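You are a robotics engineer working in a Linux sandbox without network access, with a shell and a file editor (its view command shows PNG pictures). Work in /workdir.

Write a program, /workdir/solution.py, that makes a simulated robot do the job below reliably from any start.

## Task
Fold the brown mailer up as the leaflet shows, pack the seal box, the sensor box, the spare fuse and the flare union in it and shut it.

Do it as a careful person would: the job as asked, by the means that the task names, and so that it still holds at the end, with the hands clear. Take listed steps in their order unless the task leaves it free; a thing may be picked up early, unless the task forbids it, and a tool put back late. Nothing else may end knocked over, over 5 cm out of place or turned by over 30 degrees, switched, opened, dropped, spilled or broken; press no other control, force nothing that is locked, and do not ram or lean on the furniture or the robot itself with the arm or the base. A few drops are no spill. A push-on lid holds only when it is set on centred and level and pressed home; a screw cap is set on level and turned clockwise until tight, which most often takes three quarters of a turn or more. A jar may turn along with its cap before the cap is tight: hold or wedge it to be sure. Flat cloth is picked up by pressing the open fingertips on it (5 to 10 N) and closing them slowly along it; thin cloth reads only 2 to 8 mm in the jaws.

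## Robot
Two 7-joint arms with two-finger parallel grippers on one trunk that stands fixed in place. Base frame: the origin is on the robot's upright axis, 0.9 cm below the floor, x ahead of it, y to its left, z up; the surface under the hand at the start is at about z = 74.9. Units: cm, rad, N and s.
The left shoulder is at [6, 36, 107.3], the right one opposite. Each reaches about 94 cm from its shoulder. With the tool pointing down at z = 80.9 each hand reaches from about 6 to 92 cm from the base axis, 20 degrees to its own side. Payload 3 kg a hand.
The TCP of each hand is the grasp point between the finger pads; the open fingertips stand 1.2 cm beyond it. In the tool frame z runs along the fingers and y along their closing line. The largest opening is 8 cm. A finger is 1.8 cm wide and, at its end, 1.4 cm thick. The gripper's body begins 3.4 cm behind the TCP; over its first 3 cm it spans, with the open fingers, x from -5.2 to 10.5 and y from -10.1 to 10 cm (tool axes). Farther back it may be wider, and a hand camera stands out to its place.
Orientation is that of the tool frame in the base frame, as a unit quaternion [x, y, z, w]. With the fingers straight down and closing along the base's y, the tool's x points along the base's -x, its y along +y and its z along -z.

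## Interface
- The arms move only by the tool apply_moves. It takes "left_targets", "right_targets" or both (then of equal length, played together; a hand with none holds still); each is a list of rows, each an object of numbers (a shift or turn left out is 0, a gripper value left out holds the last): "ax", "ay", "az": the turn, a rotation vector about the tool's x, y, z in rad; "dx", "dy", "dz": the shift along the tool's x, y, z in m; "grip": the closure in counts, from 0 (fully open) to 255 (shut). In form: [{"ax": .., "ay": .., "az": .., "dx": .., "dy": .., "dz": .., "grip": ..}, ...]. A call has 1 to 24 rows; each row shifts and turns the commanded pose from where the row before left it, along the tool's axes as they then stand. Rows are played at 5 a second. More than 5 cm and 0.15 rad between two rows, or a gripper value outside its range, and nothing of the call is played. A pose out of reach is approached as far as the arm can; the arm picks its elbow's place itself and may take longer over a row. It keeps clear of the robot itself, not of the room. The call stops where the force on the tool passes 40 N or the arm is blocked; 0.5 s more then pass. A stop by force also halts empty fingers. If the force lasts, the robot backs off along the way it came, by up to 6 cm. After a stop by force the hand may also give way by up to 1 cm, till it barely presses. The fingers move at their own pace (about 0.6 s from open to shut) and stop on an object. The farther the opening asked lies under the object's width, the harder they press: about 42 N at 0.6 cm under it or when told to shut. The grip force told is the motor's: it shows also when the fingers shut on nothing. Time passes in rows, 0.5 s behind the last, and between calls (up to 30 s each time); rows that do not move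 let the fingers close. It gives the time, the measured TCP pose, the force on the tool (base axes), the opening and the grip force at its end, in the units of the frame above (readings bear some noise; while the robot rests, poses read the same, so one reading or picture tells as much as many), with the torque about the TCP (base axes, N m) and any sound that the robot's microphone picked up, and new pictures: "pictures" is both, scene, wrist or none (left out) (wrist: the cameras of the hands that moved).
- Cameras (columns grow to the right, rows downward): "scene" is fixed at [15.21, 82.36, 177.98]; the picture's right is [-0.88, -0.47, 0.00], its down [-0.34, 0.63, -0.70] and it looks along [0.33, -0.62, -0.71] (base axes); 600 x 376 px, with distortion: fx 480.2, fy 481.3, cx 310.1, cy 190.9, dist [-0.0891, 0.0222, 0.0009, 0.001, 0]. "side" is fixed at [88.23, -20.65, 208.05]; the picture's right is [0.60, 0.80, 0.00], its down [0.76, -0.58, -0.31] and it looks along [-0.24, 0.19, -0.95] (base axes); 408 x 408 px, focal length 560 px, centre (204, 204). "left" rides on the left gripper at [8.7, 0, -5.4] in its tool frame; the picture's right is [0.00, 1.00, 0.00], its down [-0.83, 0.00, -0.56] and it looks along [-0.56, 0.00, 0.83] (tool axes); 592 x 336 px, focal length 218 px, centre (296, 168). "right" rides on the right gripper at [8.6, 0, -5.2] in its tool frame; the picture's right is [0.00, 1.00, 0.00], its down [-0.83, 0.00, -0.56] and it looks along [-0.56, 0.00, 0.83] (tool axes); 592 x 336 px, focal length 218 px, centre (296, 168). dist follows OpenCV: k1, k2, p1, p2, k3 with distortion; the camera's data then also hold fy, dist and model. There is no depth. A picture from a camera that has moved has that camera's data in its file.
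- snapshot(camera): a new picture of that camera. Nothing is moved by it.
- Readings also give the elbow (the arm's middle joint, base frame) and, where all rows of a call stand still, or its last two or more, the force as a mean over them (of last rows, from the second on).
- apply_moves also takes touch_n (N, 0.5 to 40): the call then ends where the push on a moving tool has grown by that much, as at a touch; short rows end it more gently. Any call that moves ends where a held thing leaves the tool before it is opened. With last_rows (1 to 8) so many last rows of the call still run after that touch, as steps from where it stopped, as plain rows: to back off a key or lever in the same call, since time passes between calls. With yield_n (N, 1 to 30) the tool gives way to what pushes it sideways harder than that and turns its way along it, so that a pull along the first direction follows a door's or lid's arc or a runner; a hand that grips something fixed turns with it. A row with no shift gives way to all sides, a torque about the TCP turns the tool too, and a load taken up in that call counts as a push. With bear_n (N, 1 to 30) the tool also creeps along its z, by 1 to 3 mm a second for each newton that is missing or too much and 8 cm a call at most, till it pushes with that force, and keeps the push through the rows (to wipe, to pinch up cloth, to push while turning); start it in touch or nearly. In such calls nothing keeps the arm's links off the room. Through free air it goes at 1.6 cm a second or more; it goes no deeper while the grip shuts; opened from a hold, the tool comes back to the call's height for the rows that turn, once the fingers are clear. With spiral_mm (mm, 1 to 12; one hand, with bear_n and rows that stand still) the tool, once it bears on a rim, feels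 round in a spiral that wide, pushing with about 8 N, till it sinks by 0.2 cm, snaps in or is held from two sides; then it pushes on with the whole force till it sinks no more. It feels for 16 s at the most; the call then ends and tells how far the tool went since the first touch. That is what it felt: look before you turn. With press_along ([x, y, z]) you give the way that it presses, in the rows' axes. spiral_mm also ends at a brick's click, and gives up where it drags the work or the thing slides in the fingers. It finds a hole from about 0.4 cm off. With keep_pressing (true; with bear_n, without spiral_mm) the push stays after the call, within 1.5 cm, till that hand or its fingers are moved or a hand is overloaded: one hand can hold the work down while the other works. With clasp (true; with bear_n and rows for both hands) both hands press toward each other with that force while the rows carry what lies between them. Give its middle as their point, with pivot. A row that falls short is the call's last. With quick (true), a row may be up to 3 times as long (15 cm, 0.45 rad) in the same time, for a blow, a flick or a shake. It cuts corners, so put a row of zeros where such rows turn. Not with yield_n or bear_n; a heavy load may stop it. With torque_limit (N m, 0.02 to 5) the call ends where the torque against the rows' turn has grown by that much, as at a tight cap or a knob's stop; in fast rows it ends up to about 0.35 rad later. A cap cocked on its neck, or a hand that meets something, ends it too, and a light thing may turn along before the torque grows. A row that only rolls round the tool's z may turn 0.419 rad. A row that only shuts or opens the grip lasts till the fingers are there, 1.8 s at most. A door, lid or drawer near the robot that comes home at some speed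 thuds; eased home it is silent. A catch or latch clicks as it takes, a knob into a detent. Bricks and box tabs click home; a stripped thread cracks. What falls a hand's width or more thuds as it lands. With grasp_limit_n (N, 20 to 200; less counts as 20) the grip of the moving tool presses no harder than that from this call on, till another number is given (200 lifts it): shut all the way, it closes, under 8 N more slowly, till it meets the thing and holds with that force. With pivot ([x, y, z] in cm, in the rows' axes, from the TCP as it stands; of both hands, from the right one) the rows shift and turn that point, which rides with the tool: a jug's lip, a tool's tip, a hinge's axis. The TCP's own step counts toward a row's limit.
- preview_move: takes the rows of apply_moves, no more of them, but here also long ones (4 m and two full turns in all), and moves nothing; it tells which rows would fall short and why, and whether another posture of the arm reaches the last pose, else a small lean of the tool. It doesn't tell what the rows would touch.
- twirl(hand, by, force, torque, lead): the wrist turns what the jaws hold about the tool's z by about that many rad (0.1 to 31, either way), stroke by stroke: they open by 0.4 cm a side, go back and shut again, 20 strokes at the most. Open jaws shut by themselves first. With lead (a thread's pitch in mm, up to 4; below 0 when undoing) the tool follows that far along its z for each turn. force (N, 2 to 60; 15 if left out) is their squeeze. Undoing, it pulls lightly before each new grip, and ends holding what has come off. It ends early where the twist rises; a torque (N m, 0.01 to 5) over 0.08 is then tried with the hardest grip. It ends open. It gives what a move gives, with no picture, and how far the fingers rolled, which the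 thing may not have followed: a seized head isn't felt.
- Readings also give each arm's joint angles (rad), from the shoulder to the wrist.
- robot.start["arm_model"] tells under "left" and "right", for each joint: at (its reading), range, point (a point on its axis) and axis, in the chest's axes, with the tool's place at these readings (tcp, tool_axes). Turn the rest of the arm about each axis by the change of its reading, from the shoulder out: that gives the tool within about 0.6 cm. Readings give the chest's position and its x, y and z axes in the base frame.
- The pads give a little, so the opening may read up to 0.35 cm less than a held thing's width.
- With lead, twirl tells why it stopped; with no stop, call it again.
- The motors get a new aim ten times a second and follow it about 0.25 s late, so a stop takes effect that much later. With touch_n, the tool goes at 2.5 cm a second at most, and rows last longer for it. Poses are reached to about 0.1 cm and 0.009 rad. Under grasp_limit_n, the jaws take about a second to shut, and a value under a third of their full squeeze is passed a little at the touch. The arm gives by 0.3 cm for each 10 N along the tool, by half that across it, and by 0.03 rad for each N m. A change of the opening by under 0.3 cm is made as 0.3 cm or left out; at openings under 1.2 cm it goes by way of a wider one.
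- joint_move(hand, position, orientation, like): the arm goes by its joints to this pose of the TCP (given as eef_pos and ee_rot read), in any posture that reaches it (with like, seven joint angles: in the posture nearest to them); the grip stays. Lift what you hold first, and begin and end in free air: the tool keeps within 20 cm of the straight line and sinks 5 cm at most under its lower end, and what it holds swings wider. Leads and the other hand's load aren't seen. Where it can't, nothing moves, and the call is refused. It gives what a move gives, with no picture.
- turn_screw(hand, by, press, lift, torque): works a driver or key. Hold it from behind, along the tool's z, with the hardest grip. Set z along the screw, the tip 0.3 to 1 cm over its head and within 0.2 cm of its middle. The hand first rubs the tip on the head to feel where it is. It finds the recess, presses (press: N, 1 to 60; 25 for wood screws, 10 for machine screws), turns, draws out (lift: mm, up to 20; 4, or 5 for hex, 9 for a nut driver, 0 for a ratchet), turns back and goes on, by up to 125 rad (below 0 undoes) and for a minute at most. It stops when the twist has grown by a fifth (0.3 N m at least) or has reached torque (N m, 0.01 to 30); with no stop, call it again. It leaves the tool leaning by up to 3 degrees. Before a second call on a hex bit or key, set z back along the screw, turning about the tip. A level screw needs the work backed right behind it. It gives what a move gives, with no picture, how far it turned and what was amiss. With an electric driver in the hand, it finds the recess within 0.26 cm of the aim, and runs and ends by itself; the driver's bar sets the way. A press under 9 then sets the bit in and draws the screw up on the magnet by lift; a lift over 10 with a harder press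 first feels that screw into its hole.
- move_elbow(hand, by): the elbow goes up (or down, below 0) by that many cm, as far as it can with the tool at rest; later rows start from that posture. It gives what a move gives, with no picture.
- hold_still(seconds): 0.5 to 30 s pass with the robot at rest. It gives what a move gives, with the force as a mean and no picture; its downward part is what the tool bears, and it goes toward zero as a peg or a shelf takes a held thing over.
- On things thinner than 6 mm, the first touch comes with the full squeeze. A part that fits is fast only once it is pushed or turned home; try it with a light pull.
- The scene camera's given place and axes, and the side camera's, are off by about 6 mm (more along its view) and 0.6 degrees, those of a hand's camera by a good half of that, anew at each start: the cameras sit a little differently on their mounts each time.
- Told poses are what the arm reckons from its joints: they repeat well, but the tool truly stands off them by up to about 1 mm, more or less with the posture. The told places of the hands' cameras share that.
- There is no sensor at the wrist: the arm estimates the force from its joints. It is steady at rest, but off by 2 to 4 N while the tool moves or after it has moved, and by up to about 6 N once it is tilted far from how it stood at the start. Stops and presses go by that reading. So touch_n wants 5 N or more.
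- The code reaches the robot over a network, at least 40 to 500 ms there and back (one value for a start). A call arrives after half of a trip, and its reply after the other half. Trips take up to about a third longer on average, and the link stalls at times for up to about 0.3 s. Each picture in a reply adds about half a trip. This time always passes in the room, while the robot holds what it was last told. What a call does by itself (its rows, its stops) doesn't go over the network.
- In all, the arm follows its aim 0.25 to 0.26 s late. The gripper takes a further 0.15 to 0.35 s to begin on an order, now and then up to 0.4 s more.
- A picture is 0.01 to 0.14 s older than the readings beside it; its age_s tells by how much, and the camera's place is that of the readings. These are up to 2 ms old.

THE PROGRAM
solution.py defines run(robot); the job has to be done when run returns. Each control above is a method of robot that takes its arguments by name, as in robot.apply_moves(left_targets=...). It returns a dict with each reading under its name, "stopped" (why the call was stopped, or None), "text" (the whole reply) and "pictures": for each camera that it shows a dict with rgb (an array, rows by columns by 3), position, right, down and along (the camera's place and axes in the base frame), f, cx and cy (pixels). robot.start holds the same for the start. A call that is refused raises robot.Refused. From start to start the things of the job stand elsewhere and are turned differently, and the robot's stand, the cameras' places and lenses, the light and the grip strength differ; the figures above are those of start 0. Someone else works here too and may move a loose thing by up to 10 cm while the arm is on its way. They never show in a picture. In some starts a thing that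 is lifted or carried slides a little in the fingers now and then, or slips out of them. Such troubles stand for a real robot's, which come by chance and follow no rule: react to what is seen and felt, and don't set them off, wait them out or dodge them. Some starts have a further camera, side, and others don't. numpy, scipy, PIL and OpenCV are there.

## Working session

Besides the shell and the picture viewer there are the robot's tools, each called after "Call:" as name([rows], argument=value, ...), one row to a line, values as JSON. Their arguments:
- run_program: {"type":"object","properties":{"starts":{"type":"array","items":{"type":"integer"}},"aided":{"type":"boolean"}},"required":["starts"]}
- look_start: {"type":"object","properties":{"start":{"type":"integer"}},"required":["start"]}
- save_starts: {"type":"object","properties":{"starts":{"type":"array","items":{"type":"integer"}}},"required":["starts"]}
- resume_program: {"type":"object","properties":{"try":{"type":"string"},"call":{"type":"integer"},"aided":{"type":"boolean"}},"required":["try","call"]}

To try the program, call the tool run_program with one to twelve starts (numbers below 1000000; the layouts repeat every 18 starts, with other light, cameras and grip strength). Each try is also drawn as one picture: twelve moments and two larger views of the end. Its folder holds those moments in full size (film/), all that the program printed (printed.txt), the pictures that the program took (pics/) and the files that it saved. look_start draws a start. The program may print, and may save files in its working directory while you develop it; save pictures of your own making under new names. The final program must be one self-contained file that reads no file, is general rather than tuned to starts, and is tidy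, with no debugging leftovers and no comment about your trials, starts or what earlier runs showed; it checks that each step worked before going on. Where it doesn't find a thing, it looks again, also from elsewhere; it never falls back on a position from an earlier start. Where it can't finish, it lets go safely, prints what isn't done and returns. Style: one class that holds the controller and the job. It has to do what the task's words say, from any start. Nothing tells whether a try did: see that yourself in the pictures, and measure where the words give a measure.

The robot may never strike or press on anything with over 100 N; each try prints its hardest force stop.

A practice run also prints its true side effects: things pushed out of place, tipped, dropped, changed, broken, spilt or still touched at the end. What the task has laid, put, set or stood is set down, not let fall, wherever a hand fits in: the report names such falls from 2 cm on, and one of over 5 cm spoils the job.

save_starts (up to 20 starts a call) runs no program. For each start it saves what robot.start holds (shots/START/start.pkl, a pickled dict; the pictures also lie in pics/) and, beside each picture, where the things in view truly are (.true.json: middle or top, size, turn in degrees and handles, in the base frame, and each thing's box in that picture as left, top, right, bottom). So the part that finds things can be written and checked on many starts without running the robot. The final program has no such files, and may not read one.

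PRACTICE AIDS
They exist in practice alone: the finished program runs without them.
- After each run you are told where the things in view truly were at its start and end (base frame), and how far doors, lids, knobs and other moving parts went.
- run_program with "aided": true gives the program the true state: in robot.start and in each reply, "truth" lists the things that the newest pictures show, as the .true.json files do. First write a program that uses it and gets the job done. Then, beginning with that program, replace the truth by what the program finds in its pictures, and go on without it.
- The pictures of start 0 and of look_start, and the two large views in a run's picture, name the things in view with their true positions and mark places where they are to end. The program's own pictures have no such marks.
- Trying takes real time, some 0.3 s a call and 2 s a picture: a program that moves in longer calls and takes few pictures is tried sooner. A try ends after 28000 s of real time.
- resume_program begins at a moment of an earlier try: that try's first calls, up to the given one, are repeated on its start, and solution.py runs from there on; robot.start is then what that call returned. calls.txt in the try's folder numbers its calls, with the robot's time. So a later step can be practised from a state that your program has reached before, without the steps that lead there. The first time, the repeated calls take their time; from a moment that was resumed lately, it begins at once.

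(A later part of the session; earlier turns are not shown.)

```bash
cd /workdir && cat dev/base.py && cat dev/sk.py && cat dev/e9.py && cat dev/e8.py
```

```text
import numpy as np, pickle, json
from scipy.spatial.transform import Rotation as Rot
np.set_printoptions(precision=2, suppress=True, linewidth=200)
DOWN = np.array([[-1.,0,0],[0,1,0],[0,0,-1]])
def rx(d): return Rot.from_euler('x',d,degrees=True).as_matrix()
def ry(d): return Rot.from_euler('y',d,degrees=True).as_matrix()
def rz(d): return Rot.from_euler('z',d,degrees=True).as_matrix()
def V(*a): return np.array(a,float)
class B:
    def __init__(s, robot):
        s.r=robot; s.last=robot.start; s.log=[]; s.th={}
        s.cmd={h:s.pose(h) for h in ('left','right')}
        s.note(robot.start)
    def note(s,rep):
        s.last=rep
        s.log.append({k:v for k,v in rep.items() if k!='arm_model'})
        tr=rep.get('truth')
        if tr:
            for t in (tr['things'] if isinstance(tr,dict) and 'things' in tr else tr):
                t=dict(t); t['t']=rep.get('time'); s.th[t['name']]=t
    def pose(s,h):
        return np.array(s.last[h+'_eef_pos'],float), Rot.from_quat(s.last[h+'_ee_rot']).as_matrix()
    def rows(s,h,ways,ns):
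        p,R=s.cmd[h]; out=[]
        for w,n in zip(ways,ns):
            q,Q=w[0],w[1]
            if q is None: q=p
            if Q is None: Q=R
            rv=Rot.from_matrix(R.T@Q).as_rotvec()/n; d=(np.array(q,float)-p)/n
            for i in range(n):
                l=R.T@d/100
                row=dict(dx=l[0],dy=l[1],dz=l[2],ax=rv[0],ay=rv[1],az=rv[2])
                row={k:float(v) for k,v in row.items()}
                if len(w)>2 and w[2] is not None: row['grip']=float(np.clip(255*(1-w[2]/8),0,255))
                p=p+d; R=R@Rot.from_rotvec(rv).as_matrix()
                out.append((row,(p,R)))
        return out
    def go(s,left=None,right=None,step=4.0,turn=0.14,**kw):
        W={h:w for h,w in (('left',left),('right',right)) if w is not None}
        W={h:([w] if isinstance(w,tuple) else w) for h,w in W.items()}
        ns=[]; cur=dict(s.cmd)
        for i in range(len(next(iter(W.values())))):
            n=1
            for h,w in W.items():
                p,R=cur[h]; q,Q=w[i][:2]
                q=p if q is None else np.array(q,float); Q=R if Q is None else Q
                n=max(n,int(np.ceil(np.linalg.norm(q-p)/step-1e-6)),int(np.ceil(Rot.from_matrix(R.T@Q).magnitude()/turn-1e-6)))
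                cur[h]=(q,Q)
            ns.append(n)
        rows={h:s.rows(h,w,ns) for h,w in W.items()}
        N=sum(ns); pics=kw.pop('pictures',None)
        for a in range(0,N,24):
            args={h+'_targets':[r[0] for r in rr[a:a+24]] for h,rr in rows.items()}
            if pics and a+24>=N: args['pictures']=pics
            rep=s.r.apply_moves(**args,**kw); s.note(rep)
            for h,rr in rows.items(): s.cmd[h]=rr[min(a+24,N)-1][1]
            x=[l for l in rep['text'].splitlines() if not l.startswith(('left','right','chest','time','stopped')) and 'picture' not in l]
            if x: print('   >>',rep['time'],x)
            if 'out of reach' in rep['text']: print([l for l in rep['text'].splitlines() if 'out of reach' in l]); raise SystemError
            if rep['stopped']:
                print('STOP',rep['stopped'])
                for h in rows: s.cmd[h]=s.pose(h)
                if 'touch_n' not in kw and 'left the tool' not in rep['stopped']: raise SystemError('stopped')
                break
        return rep
    def snap(s,c):
        rep=s.r.snapshot(camera=c)
        keep=s.last; s.note(rep)
        if 'left_eef_pos' not in rep: s.last=keep
        return rep['pictures'][c]
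    def err(s,tag=''):
        print(tag,'t',s.last['time'],*[f"| {h[0]} d{s.pose(h)[0]-s.cmd[h][0]} r{np.degrees(Rot.from_matrix(s.pose(h)[1]@s.cmd[h][1].T).magnitude()):.1f} F{np.array(s.last[h+'_wrist_force'])} g{s.last[h+'_finger_gap']}" for h in ('left','right')])

    def save(s):
        pickle.dump(s.log,open('log.pkl','wb'))
    def frame(s):
        m=s.th['brown mailer']; s.c=np.array(m['centre']); s.c[2]=m['foot_top_z'][0]; s.Rm=rz(m['yaw'])
    def W(s,x,y,z): return s.c+s.Rm@V(x,y,z)
    def ang(s,tag='',cams=('side',)):
        seen={}
        for c in cams:
            rep=s.r.snapshot(camera=c); keep=s.last; s.note(rep); s.last=keep
            for t in rep['truth']: seen[t['name']]=t
        m=s.th['brown mailer']
        ab=lambda n:''.join(w[0] for w in n.split()[2:])
        print(tag,m['centre'],m['yaw'],m['tilt'],' '.join(f"{ab(n)}={t['now']:.0f}" for n,t in sorted(seen.items()) if 'now' in t and (abs(t['now'])>2.5)))
    def sync(s,*hs):
        for h in hs or ('left','right'): s.cmd[h]=s.pose(h)
def ori(az): return rz(az-180)@DOWN
def run(robot):
    b=B(robot)
    b.ang('begin'); b.frame(); b.c[2]=TZ
    try: job(b)
    except SystemError: pass
    finally: b.save()
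TZ=74.77
def cs(a): return np.cos(np.radians(a)),np.sin(np.radians(a))
def fr(b,tag='',cams=('side',)):
    b.ang(tag,cams); b.frame(); b.c[2]=TZ
def T(b,p,R,off=(0,0,1.2),gap=None):
    R=b.Rm@R
    return (b.W(*p)-R@V(*off),R,gap)
def up(b,h,dz,gap=None): return (b.cmd[h][0]+V(0,0,dz),None,gap)
def F(b,tag):
    print(tag,'t',b.last['time'],*[f"| {h[0]} d{b.Rm.T@(b.pose(h)[0]-b.cmd[h][0])} F{b.Rm.T@np.array(b.last[h+'_wrist_force'])} g{b.last[h+'_finger_gap']}" for h in ('left','right')],[ (k,v) for k,v in b.last.items() if 'sound' in k or 'heard' in k])
def drag(b,c1,yaw1,z=1.1,step=1.5,px=19):
    c0=b.c.copy(); y0=b.th['brown mailer']['yaw']
    def P(t,sx,z):
        R=rz(y0+(yaw1-y0)*t); c=c0+(V(*c1,c0[2])-c0)*t
        return (c+R@V(px*sx,0,z),R@ori(-90),0.5)
    b.go(left=P(0,-1,6),right=P(0,1,6))
    b.go(left=P(0,-1,1.8),right=P(0,1,1.8),step=2)
    b.go(left=P(0,-1,z),right=P(0,1,z),step=.2)
    ts=np.linspace(0,1.15,9)[1:]
    b.go(left=[P(t,-1,z) for t in ts],right=[P(t,1,z) for t in ts],step=step)
    b.go(left=P(ts[-1],-1,6),right=P(ts[-1],1,6))
    fr(b,'dragged')
def press(b,h,x,y,R,gap,low=0,depth=0.6):
    b.go(**{h:T(b,(x,y,0.8+low),R,gap=gap)},step=2.5)
    b.go(**{h:T(b,(x,y,0.3+low-depth),R,gap=gap)},step=.3)
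FAR=(-.9,0,1.2); NEAR=(.9,0,1.2)

HOME=[0.25,-0.05,0.08,2.28,0,0.85,0.3]
def home(b,h,az=180):
    sg=1 if h=='left' else -1
    q=list(HOME); q[6]-=np.radians(az-180)
    rep=b.r.joint_move(hand=h,position=[50,26*sg,TZ+27],orientation=Rot.from_matrix(ori(az)).as_quat().tolist(),like=q); b.note(rep); b.sync(h)
    print('home',h,np.array(rep[h+'_joint angles']))
def walls(b):
    RP=rx(30)@ori(-90); X=7
    def arc(hy,a,r): c,s=cs(a); return T(b,(X,hy-r*c,.15+r*s),RP,FAR,0.5)
    def under(): 
        b.go(right=[T(b,(X,-12.4,3),RP,FAR,.5),T(b,(X,-12.4,-2),RP,FAR)],step=2.5)
        b.go(right=T(b,(X,-10.5,-2),RP,FAR),step=1)
    RH=ry(-15)@ori(180)
    b.go(left=T(b,(-6.5,14.7,5),RH,gap=8),right=T(b,(X,-12.4,5),RP,FAR,.5))
    press(b,'left',-6.5,14.7,RH,8,low=.23); under()
    b.go(right=[arc(5.67,a,16.2-a/100) for a in range(-4,70,4)],step=1.5); b.r.hold_still(seconds=5)
    b.go(right=[arc(5.67,a,16.2-a/100) for a in range(64,23,-4)]+[arc(5.67,22,20),arc(5.67,50,21)],step=2)
    b.go(left=up(b,'left',3),step=1); b.go(left=T(b,(-12,12,20),ori(120)))
    RD=rx(0)@ori(-90)
    b.go(right=[T(b,(6,-9,15),RD),T(b,(6,-6,12),RD)])
    b.go(right=[T(b,(6,5.67-14.5*cs(a)[0],.5+14.5*cs(a)[1]),RD) for a in range(45,-1,-5)],step=1.5)
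    X=3.2; b.go(right=T(b,(X,-12.4,5),RP,FAR,.5)); fr(b,'free',('side','left'))
    RH=ori(90)
    b.go(left=T(b,(-2,3.3,16),RH,gap=8)); press(b,'left',-2,3.3,RH,8,depth=.95); under(); F(b,'under')
    for aa in (range(-15,50,9),range(57,100,9),range(102,150,9)):
        b.go(right=[arc(-5.67,a,np.interp(a,[0,60],[4.9,4.6])) for a in aa],step=1); F(b,'fw')
    for a in (152,157,162):
        b.go(right=arc(-5.67,a,4.6),step=.15); F(b,a); b.ang('fw',('left',))
    b.r.hold_still(seconds=12); F(b,'fw')
    b.go(right=[arc(-5.67,a,4.5) for a in range(135,59,-15)]+[arc(-5.67,70,12)]); b.go(left=up(b,'left',3),step=1); fr(b,'fw rel',('side','left'))
    b.go(left=[up(b,'left',12),T(b,(-3,-5.67,14),ori(180))],right=[up(b,'right',8),T(b,(25,-5,22),ori(-90))]); home(b,'right')
def pinch(b,h,x,R,z=4.7):
    b.go(**{h:[T(b,(x,-5.67,11),R,(0,0,0),4),T(b,(x,-5.67,z),R,(0,0,0),4)]},step=2.5)
    b.go(**{h:(None,None,0)}); F(b,'pinch')
def carry(b,h,c1,yaw1):
    p,R=b.cmd[h]; pl=b.Rm.T@(p-b.c); Rl=b.Rm.T@R
    b.c=V(*c1,TZ); b.Rm=rz(yaw1)
    b.go(**{h:[(p+V(0,0,.3),R),(b.W(*pl)+V(0,0,.3),b.Rm@Rl),(b.W(*pl),None)]},step=2,turn=.08); fr(b,'carried')
def back(b):
    pinch(b,'left',-3,ori(180)); carry(b,'left',(53,2),-125); b.go(left=(None,None,6.5))
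    RH=ry(-18)@ori(180)
    b.go(left=[up(b,'left',5),T(b,(-18.5,0,9),RH,gap=6.5)]); press(b,'left',-18.5,0,RH,6.5,low=.28,depth=.9)
    fr(b,'hold',('side','right'))
    RP=rx(-15)@ori(-90)
    def arc(a,r): c,s=cs(a); return T(b,(2,5.67+r*c,.15+r*s),RP,NEAR,8)
    a0=b.th['brown mailer back wall']['now']; print('a0',a0)
    b.go(right=[arc(a0+18,28),arc(a0-5,24)]); 
    b.go(right=[arc(a0-4,20.6)],step=1)
    b.go(right=[arc(a,20.3) for a in np.linspace(a0,90,12)],step=2); F(b,'90'); b.ang('90',('side',))
    b.go(right=[arc(a,20.1) for a in np.linspace(95,143,12)],step=2); F(b,'143'); b.ang('143',('right','left'))
    RP=rx(-25)@ori(-90)
    b.go(right=[arc(143,16),arc(141,8),arc(139,5.2)],step=1); F(b,'in'); b.ang('in',('right','left'))
    for a in (147,153,158):
        b.go(right=arc(a,5.2),step=.15); F(b,a); b.ang('bw',('right','left'))
    b.r.hold_still(seconds=12)
    b.go(right=[arc(138,5.2),arc(138,20.3)],step=1.5); b.go(right=[arc(a,20.3) for a in np.linspace(130,75,8)]+[arc(75,26)],step=2); fr(b,'rel',('side','left'))
    b.go(left=up(b,'left',9),right=T(b,(25,0,25),ori(-90)),step=2); home(b,'right')
MX=np.diag([-1.,1,1]); MY=np.diag([1.,-1,1])
def side_tools(b,sg):
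    w,h=('right','left') if sg>0 else ('left','right')
    def S(p,R,off=(0,0,1.2),gap=None):
        if sg<0: p=MX@V(*p); R=MX@R@MY; off=MY@V(*off)
        return T(b,p,R,off,gap)
    return w,h,S
def ears(b,sg):
    w,h,S=side_tools(b,sg); go=lambda ws,**k:b.go(**{w:ws},**k)
    def e1(a,r=4.3,z=3.4):
        y=np.interp(a,[-40,0,20,45,90],[20,0,-40,-75,-100])
        c,s=cs(a); n=.15+.75*abs(cs(a+y)[0])+.9*abs(cs(a+y)[1])
        return S((9.48+r*c+n*s,5.72-r*s+n*c,z),rz(y)@ry(33)@ori(0),(0,4.7,1.2),8)
    def out(w,dx,dz,dy=0): return (w[0]+b.Rm@V(dx*sg,dy,dz),*w[1:])
    go([out(e1(-38),9,8),out(e1(-38),4,0),e1(-38)],step=2.5)
    go([e1(a) for a in range(-30,151,10)]+[e1(156)],step=1,turn=.1); F(b,'be155'); b.ang('be155',('side',w,h))
    b.r.hold_still(seconds=12)
    go([e1(a) for a in range(140,69,-14)]+[out(e1(70),1,5,-1)]); b.ang('rel',('side','scene',w,h))
    def e2(a,r=4.0,z=2.6):
        c,s=cs(a); n=.15+.7*abs(s)+.9*abs(c); return S((9.48+r*c+n*s,-(5.77-r*s+n*c),z),rx(10)@ori(-90),(0,4.7,1.2),8)
    go([e2(-55,4.5,9),e2(-55)],step=3)
    go([e2(a) for a in range(-42,139,10)],step=1); F(b,'fe'); b.ang('fe',(w,h))
    b.r.hold_still(seconds=12)
    go([e2(a) for a in range(126,69,-14)]+[e2(70,4,9)]); b.ang('rel',(w,h))
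def hold_front(b,sg):
    w,h,S=side_tools(b,sg); R=ry(-15)@ori(180)
    b.go(**{h:[S((-20,-8,12),R,(0,0,0),3),S((-6.6,-8,11),R,(0,0,0),3),S((-6.6,-5.8,9),R,(0,0,0),3),S((-6.6,-5.8,4.9),R,(0,0,0),3)]},step=2.5)
    b.go(**{h:S((-6.6,-5.67,4.9),R,(0,0,0),0)}); F(b,'pinch')
def right_back(b,w,y=1.5):
    R=ori(-90); x=8 if w=='right' else -8
    b.go(**{w:[T(b,(2.2*x,0,26),R,gap=8),T(b,(x,15,26),R),T(b,(x,15,19.5),R)]})
    b.go(**{w:T(b,(x,y,19.5),R,NEAR)},step=1.5); b.ang('pushed',('side','scene',w))
    b.go(**{w:T(b,(x,10,19.5),R,NEAR)},step=1); b.go(**{w:[T(b,(x,10,26),R),T(b,(3.2*x,0,26),R)]}); fr(b,'righted',('side','scene',w))
def heard(b):
    print([l for l in b.last['text'].splitlines() if not l.startswith(('left','right','chest','time'))])
def side(b,sg):
    w,h,S=side_tools(b,sg); go=lambda ws,**k:b.go(**{w:ws},**k); g=4.6
    p,R=b.cmd[h]; pl=b.Rm.T@(p-b.c)+V(0,0,.3); Rl=b.Rm.T@R; piv=V(-22.2*sg,0,0)
    def roll(a,dz=0): H=ry(-a*sg); return (b.W(*(piv+H@(pl-piv)))+V(0,0,dz),b.Rm@H@Rl)
    def f(a,r):
        c,s=cs(a); u=np.clip((a-35)/35,0,1)
        R=rx(10*u)@ry(25*(1-u))@ori(-90*u)
        return S((9.85+r*c+.8,-1,.15+r*s-.35*(1-u)),R,(0,g/2+.7,1.2),g)
    b.go(**{w:[f(20,20),f(8,14.5)],h:[roll(3),roll(6)]})
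    go(f(11,11.2),step=1)
    b.go(**{w:[f(15,11.1),f(20,11),f(25,11)],h:[roll(4),roll(2),roll(0,-.3)]},step=.5)
    go([f(a,np.interp(a,[25,90],[11,10.6])) for a in range(30,96,5)],step=1.5); b.ang('up',('side',w,h))
    R=rx(10)@ori(-90)
    def k(x,z,gap=g): return S((x,-1,z),R,(0,gap/2,1.2),gap)
    go([k(9.2,10.5),k(7.6,9.8),k(6.4,8.6)],step=.7); b.ang('45',(w,h))
    go([k(5.7,7.4),k(5.5,6.3)],step=.7); F(b,'90'); b.ang('90',(w,h))
    go([k(5.5,4.2)],step=.5); b.ang('120',(w,h))
    go([k(5.5,2.4)],step=.5); b.ang('135',(w,h))
    for gap in (3.5,2.5,1.6,0):
        x=10.05-max(gap,1.0)/2
        go([S((x,-1,2.4),R,(0,0,1.2),gap)]*3,step=.25); F(b,gap); b.ang(gap,(w,h))
    go([(None,None,3)]*3); F(b,'open'); b.ang('open',(w,h,'side'))
def job(b):
    hold_front(b,1); carry(b,'left',(57,2),-90)
    b.go(left=up(b,'left',-.3))
    ears(b,1); right_back(b,'right',3); side(b,1)
def job(b):
    drag(b,(49.6,-1),-97.4)
    walls(b); back(b)
    hold_front(b,1); carry(b,'left',(57,2),-90)
    b.go(left=up(b,'left',-.3))
    ears(b,1); right_back(b,'right',3); side(b,1)
```

```bash
cd /workdir && cat dev/geo.py && cat dev/arm.py && cat dev/vis.py && ls dev runs
```

```text
import numpy as np
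from scipy.spatial.transform import Rotation as Rot
from scipy.spatial import cKDTree
from base import *
def rect(x0,x1,y0,y1): return [(x0,y0),(x1,y0),(x1,y1),(x0,y1)]
def panels():
    P={'base':(None,None,None,rect(-9.85,9.85,-5.67,5.67)),
       'fw':('base',(0,-5.67),(-1,0),rect(-9.48,9.48,-11.5,-5.67)),
       'bw':('base',(0,5.67),(1,0),rect(-9.48,9.48,5.67,11.57)),
       'l':('bw',(0,11.57),(1,0),rect(-8.7,8.7,11.57,22.52)),
       'tf':('l',(0,22.52),(1,0),rect(-8.4,8.4,22.52,27.7))}
    for n,s in (('r',1),('l',-1)):
        m=lambda pts,t=1:[(s*x,t*y) for x,y in pts]
        ear=[(9.5,11.35),(12.9,11.1),(14.9,9.9),(14.9,6.3),(14.5,6.0),(9.5,6.0)]
        P[n+'fe']=('fw',(s*9.48,0),(0,-s),m(ear,-1)); P[n+'be']=('bw',(s*9.48,0),(0,-s),m(ear))
        P[n+'lw']=('l',(s*8.7,0),(0,-s),m([(8.7,11.85),(10.5,12.5),(12.3,14.3),(13.6,16.5),(13.6,19.9),(8.7,21.8)]))
        P[n+'ow']=('base',(s*9.85,0),(0,-s),m(rect(9.85,15.74,-5.8,5.8)))
        P[n+'wt']=(n+'ow',(s*15.74,0),(0,-s),m(rect(15.74,16.41,-5.5,5.5)))
        P[n+'iw']=(n+'wt',(s*16.41,0),(0,-s),m([(16.41,-5.45),(22.1,-5.15),(22.1,5.15),(16.41,5.45)]))
    return P
PAN=panels()
def fold(q):
    T={}
    for n,(par,o,ax,pts) in PAN.items():
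        if par is None: T[n]=(np.eye(3),V(0,0,.15)); continue
        R,t=T[par]; o=V(*o,0); H=Rot.from_rotvec(V(*ax,0)*np.radians(q.get(n,0))).as_matrix()
        T[n]=(R@H,t+R@(o-H@o))
    return T
def boxpts(x0,x1,y0,y1,z0,z1,d=.4):
    g=np.stack(np.meshgrid(*[np.linspace(a,b,int(abs(b-a)/d)+2) for a,b in ((x0,x1),(y0,y1),(z0,z1))],indexing='ij'),-1)
    m=np.ones(g.shape[:3],bool); m[1:-1,1:-1,1:-1]=0; return g[m]
def hand(gap):
    H={}
    for n,s in (('f+',1),('f-',-1)):
        p=boxpts(-.9,.9,0,1,-3.4,1.2,.25); p[:,1]=s*(gap/2+p[:,1]*np.interp(p[:,2],[-2.6,-.75],[2.6,1.4])); H[n]=p
    p=boxpts(-2,2,-10.2,10.2,-11,-3.4); p[:,0]*=np.interp(p[:,2],[-9,-3.4],[1.55,1]); H['body']=p
    H['sbox']=boxpts(-5.2,-3,-1.8,1.8,-8.5,-4.8); H['cam']=np.vstack([boxpts(7.5,10.5,-1.6,1.6,-8.5,-5),boxpts(3,9,-.8,.8,-10,-8)])
    a,z=np.meshgrid(np.linspace(0,6.28,50),np.arange(-26,-11,.5)); H['wrist']=np.c_[4.6*np.cos(a).ravel(),4.6*np.sin(a).ravel(),z.ravel()]
    H['knob']=boxpts(4,9,-2,2,-15,-11)@rz(225).T
    return H
def pdist(X,R,t,pts):
    L=(X-t)@R; A=np.array(pts); Bq=np.roll(A,-1,0); E=Bq-A; D=L[:,None,:2]-A
    u=np.clip((D*E).sum(-1)/(E*E).sum(-1),0,1); d=np.linalg.norm(D-u[...,None]*E,axis=-1).min(1)
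    c=E[:,0]*D[...,1]-E[:,1]*D[...,0]; d[(c>=0).all(1)|(c<=0).all(1)]=0
    return np.hypot(d,np.maximum(abs(L[:,2])-.15,0))
def world(w): return {n:w[0]+p@w[1].T for n,p in hand(w[2]).items()}
def check(tag,w,q,other=None,lim=1.0):
    T=fold(q); H=world(w); out=[]
    for hn,X in H.items():
        for n,(R,t) in T.items():
            d=pdist(X,R,t,PAN[n][3]).min()
            if d<lim: out.append(f'{hn}/{n} {d:.1f}')
        if X[:,2].min()<lim: out.append(f'{hn}/table {X[:,2].min():.1f}')
        if other is not None:
            for on,Y in world(other).items():
                d=cKDTree(Y).query(X)[0].min()
                if d<lim+1: out.append(f'{hn}/O.{on} {d:.1f}')
    print(tag,w[0],'; '.join(out))
def M(p,R,off=(0,0,1.2),gap=0.5): return (V(*p)-R@V(*off),R,gap)
def cs(a): return np.cos(np.radians(a)),np.sin(np.radians(a))
def clear(w,q,skip=(),only=None):
    T=fold(q); best=(9,'')
    for hn,X in world(w).items():
        for n,(R,t) in T.items():
            if (hn,n) in skip or (only and n not in only): continue
            best=min(best,(pdist(X,R,t,PAN[n][3]).min(),hn+'/'+n))
        best=min(best,(X[:,2].min()-.3,hn+'/table'))
    return best
import functools
hand=functools.lru_cache(None)(hand)
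import pickle
from geo import *
S=pickle.load(open('/workdir/shots/3/start.pkl','rb')); AM=S['arm_model']; CH=V(0,0,107.3)
def fk(h,q):
    m=AM[h]; R=np.eye(3); t=np.zeros(3); P=[];A=[]
    for i in range(7):
        p=np.array(m['point'][i]); a=np.array(m['axis'][i]); P.append(R@p+t+CH); A.append(R@a)
        H=Rot.from_rotvec(a*(q[i]-m['at'][i])).as_matrix(); t=t+R@(p-H@p); R=R@H
    return R@np.array(m['tcp'])+t+CH, R@np.array(m['tool_axes']).T, np.array(P), np.array(A)
NOM=V(0.25,-0.05,0.08,2.28,0,0.85,0.3)
def ik(h,p,R,q=None):
    q=NOM.copy() if q is None else q.copy(); rg=np.array(AM[h]['range'])
    for i in range(200):
        t,Q,P,A=fk(h,q); e=np.r_[(p-t)/30,Rot.from_matrix(R@Q.T).as_rotvec()]
        if np.linalg.norm(e)<1e-3: break
        J=np.vstack([np.cross(A,t-P).T/30,A.T]); e*=min(1,.15/np.linalg.norm(e))
        q=np.clip(q+J.T@np.linalg.solve(J@J.T+1e-3*np.eye(6),e),rg[:,0],rg[:,1])
    return q,np.linalg.norm(p-t)
def chain(h,q):
    t,R,P,A=fk(h,q); L=lambda a,b,n:np.linspace(a,b,n)
    return {'upper':L(P[0],P[3],10),'fore':L(P[3],P[4],20),'wrist':L(P[4],t-20.7*R[:,2],5),'flange':L(t-20.7*R[:,2],t-12*R[:,2],5),'hand':L(t+R@V(0,-7,-7),t+R@V(0,7,-7),8)}
def gaps(ql,qr):
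    a,b=chain('left',ql),chain('right',qr)
    return sorted((round(float(np.linalg.norm(a[i][:,None]-b[j],axis=-1).min()),1),i,j) for i in a for j in b)
def swivel(h,q,deg):
    p,R=fk(h,q)[:2]; n=int(abs(deg)/3)+1
    for i in range(n):
        t,Q,P,A=fk(h,q); J=np.vstack([np.cross(A,t-P).T/30,A.T]); N=np.linalg.svd(J)[2][-1]
        ax=(P[4]-P[0])/np.linalg.norm(P[4]-P[0]); tang=np.cross(ax,P[3]-P[0])
        rate=(np.cross(A[:3],P[3]-P[:3]).T@N[:3])@tang/(tang@tang)*(1 if h=='right' else -1)
        q=ik(h,p,R,q+N*np.clip(np.radians(deg/n)/rate,-.3,.3))[0]
    return q
import numpy as np, cv2, pickle
from scipy.spatial.transform import Rotation as Rot
def project(p,X):
    d=np.asarray(X,float)-p['position']; z=d@p['along']; x=d@p['right']/z; y=d@p['down']/z
    if 'dist' in p:
        k1,k2,p1,p2,k3=p['dist']; r=x*x+y*y; k=1+k1*r+k2*r*r+k3*r**3
        x,y=x*k+2*p1*x*y+p2*(r+2*x*x), y*k+p1*(r+2*y*y)+2*p2*x*y
    u=p['cx']+p['f']*x-0.5; v=p['cy']+p.get('fy',p['f'])*y-0.5
    return np.stack([np.where(z>0,u,-1e3),np.where(z>0,v,-1e3)],-1)
def ortho(p,o,ex,ey,xr,yr,k,grid=1):
    xs=np.arange(xr[0],xr[1],1/k); ys=np.arange(yr[1],yr[0],-1/k)
    X=o+xs[None,:,None]*ex+ys[:,None,None]*ey
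    uv=project(p,X).astype(np.float32)
    im=cv2.remap(p['rgb'],uv[...,0],uv[...,1],cv2.INTER_CUBIC)
    if grid:
        ov=im.copy()
        for x in range(int(np.ceil(xr[0])),int(xr[1])+1,grid):
            c=int(round((x-xr[0])*k)); cv2.line(ov,(c,0),(c,im.shape[0]),(255,255,0),1)
        for y in range(int(np.ceil(yr[0])),int(yr[1])+1,grid):
            r=int(round((yr[1]-y)*k)); cv2.line(ov,(0,r),(im.shape[1],r),(255,255,0),1)
        im=cv2.addWeighted(im,.75,ov,.25,0)
        for x in range(int(np.ceil(xr[0])),int(xr[1])+1,grid):
            cv2.putText(im,str(x),(int((x-xr[0])*k),10),0,.35,(255,0,0),1)
        for y in range(int(np.ceil(yr[0])),int(yr[1])+1,grid):
            cv2.putText(im,str(y),(0,int((yr[1]-y)*k)),0,.35,(255,0,0),1)
    return im
def pose(r,h): return np.array(r[h+'_eef_pos']),Rot.from_quat(r[h+'_ee_rot']).as_matrix()
def save(f,im): cv2.imwrite(f,np.ascontiguousarray(im[...,::-1]))
import json
def load(f):
    p={k:(np.array(v) if isinstance(v,list) else v) for k,v in json.load(open(f+'.json')).items()}
    p['rgb']=np.ascontiguousarray(cv2.imread(f+'.png')[...,::-1]); return p
dev:
arm.py
base.py
e1.py
e2.py
e3.py
e4.py
e5.py
e6.py
e7.py
e8.py
e9.py
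geo.py
mont.py
q.py
replay.py
sk.py
vis.py

runs:
002_start0
003_start0
004_start3
005_start3
006_start3
007_start3
008_start3
009_start3
010_start3
011_start3
012_start3
013_start21
013_start39
013_start57
013_start7
014_start3
015_start3
016_start3
017_start3
018_start3
019_start3
020_start3
021_start3
022_start3
023_start3
```

```bash
cd /workdir && ls runs/021_start3 runs/021_start3/film runs/023_start3 runs/023_start3/pics | head -120; cat runs/023_start3/printed.txt | cut -c1-250 | tail -30; cat runs/019_start3/printed.txt | cut -c1-250 | tail -40
```

```text
runs/021_start3:
calls.txt
film
film.png
log.pkl
pics
printed.txt
solution.py

runs/021_start3/film:
00_0s.png
01_10s.png
02_23s.png
03_35s.png
04_49s.png
05_61s.png
06_85s.png
07_96s.png
08_110s.png
09_125s.png
10_146s.png
11_156s.png

runs/023_start3:
calls.txt
film
film.png
log.pkl
pics
printed.txt
solution.py

runs/023_start3/pics:
102_side.json
102_side.png
107_side.json
107_side.png
113_side.json
113_side.png
114_right.json
114_right.png
115_left.json
115_left.png
119_side.json
119_side.png
120_scene.json
120_scene.png
121_right.json
121_right.png
122_left.json
122_left.png
begin [52.9, 2.2, 74.9] -125.0 0 bw=93 fw=88 lbe=-26 lfe=-35
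pinch t 158.6 | l d[-0.03  0.03  0.02] F[-0.23 -2.11  2.7 ] g0.29 | r d[ 0.   -0.02  0.01] F[-0.02 -0.5  -1.2 ] g8.0 []
carried [57.0, 2.0, 74.9] -90.0 0 bw=91 fw=90 lbe=-26 lfe=-35 rfe=-35
be155 t 176.3 | l d[0.04 0.07 0.29] F[-2.1 -1.9  9. ] g0.29 | r d[0.13 0.1  0.  ] F[-0.  -2.3 -1.1] g8.0 []
be155 [57.1, 2.0, 74.9] -90.0 0 bw=86 fw=90 lfe=-35 rbe=151 rfe=-35
rel [57.0, 2.0, 74.9] -90.0 0 bw=85 fw=90 lfe=-35 rbe=90 rfe=-35
['right hand out of reach, approached as far as the arm can: row 19 (row 19: joint 5, 6 at its end (1 is at the shoulder); short by 0.8 cm and 0.017 rad)']
begin [57.0, 2.1, 74.9] -90.0 0 fw=90 lfe=-1 low=0 lwt=-0 rbe=85 rfe=103 riw=0 rlw=0 row=0 rwt=-0
pushed [56.7, 1.8, 75.1] -92.0 2 bw=90 fw=90 lbe=-1 lfe=-1 llw=0 low=0 lwt=-0 l=12 rlw=0 tf=7
righted [57.0, 2.0, 75.0] -90.0 0 bw=81 fw=90 lbe=-1 lfe=-1 liw=0 llw=0 low=0 lwt=-0 l=8 rfe=103
rolled [57.0, 2.1, 76.9] -90.0 8 bw=79 fw=85 lbe=-1 lfe=-1 liw=2 low=2 lwt=2 riw=0 row=0 rwt=-0
under t 222.8 | l d[ 0.   -0.05  0.25] F[-2.2 -0.8  6.4] g0.29 | r d[ 0.04 -0.03 -0.01] F[1.9 1.1 0. ] g4.6 []
under [57.0, 2.1, 74.9] -90.0 0 fw=90 lbe=-1 lfe=-1 low=1 lwt=1 rbe=85 riw=8 rlw=0 row=22 rwt=9
up t 228.3 | l d[-0.02 -0.01  0.24] F[-2.5 -0.6  5.3] g0.29 | r d[-0.02 -0.1  -0.  ] F[ 0.5 -0.8 -1.4] g4.59 []
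up [57.1, 2.1, 74.9] -90.0 0 fw=90 lfe=-1 low=1 lwt=1 rbe=90 rfe=103 riw=6 rlw=0 row=90 rwt=6
45 t 231.7 | l d[-0.03 -0.01  0.24] F[-2.9 -0.7  4.6] g0.29 | r d[ 0.   -0.07  0.04] F[ 1.3 -1.2 -0.4] g4.56 []
45 [57.1, 2.1, 74.9] -90.0 0 fw=90 lfe=-1 low=1 lwt=1 rbe=94 rfe=103 riw=12 rlw=0 row=91 rwt=53
90 t 233.9 | l d[-0.03 -0.02  0.24] F[-3.1 -1.7  7.1] g0.29 | r d[ 0.01 -0.06  0.1 ] F[ 0.7 -0.3  2.7] g4.59 []
90 [57.1, 2.1, 74.9] -90.0 0 fw=90 lfe=-1 low=1 lwt=1 rbe=97 rfe=103 riw=24 rlw=0 row=91 rwt=69
120 t 236.3 | l d[-0.03 -0.02  0.24] F[-2.5 -0.6  5.6] g0.29 | r d[ 0.04 -0.01  0.12] F[-0.9 -1.   2.6] g4.6 []
120 [57.1, 2.1, 74.9] -90.0 0 bw=80 fw=90 lfe=-1 low=1 rbe=97 rfe=103 riw=53 rlw=0 row=91 rwt=69
135 t 238.5 | l d[-0.03 -0.01  0.24] F[-3.2 -1.4  6.9] g0.29 | r d[-0.   -0.07  0.02] F[-1.4 -0.2 -0.1] g4.6 []
135 [57.1, 2.1, 74.9] -90.0 0 bw=80 fw=90 lfe=-1 low=1 lwt=1 rbe=93 rfe=100 riw=73 row=90 rwt=67
3.5 t 240.7 | l d[ 0.   -0.02  0.24] F[-2.2 -0.5  6.4] g0.29 | r d[ 0.04 -0.07  0.06] F[-2.5 -1.5 -0.7] g3.54 []
[]
3.5 [57.1, 2.1, 74.9] -90.0 0 bw=80 fw=90 lfe=-1 low=1 lwt=1 rbe=89 rfe=94 riw=81 row=88 rwt=67
2.5 t 242.9 | l d[ 0.03 -0.03  0.24] F[-1.2 -0.6  6.8] g0.29 | r d[ 0.03 -0.1   0.07] F[-1.  -0.1 -1.9] g2.46 []
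[]
2.5 [57.0, 2.0, 74.9] -90.0 0 fw=90 lfe=-1 low=1 lwt=1 rbe=90 rfe=93 riw=94 rlw=0 row=89 rwt=66
STOP stopped in row 4 (right hand): the held thing left the tool; the commanded pose is now the measured one
```

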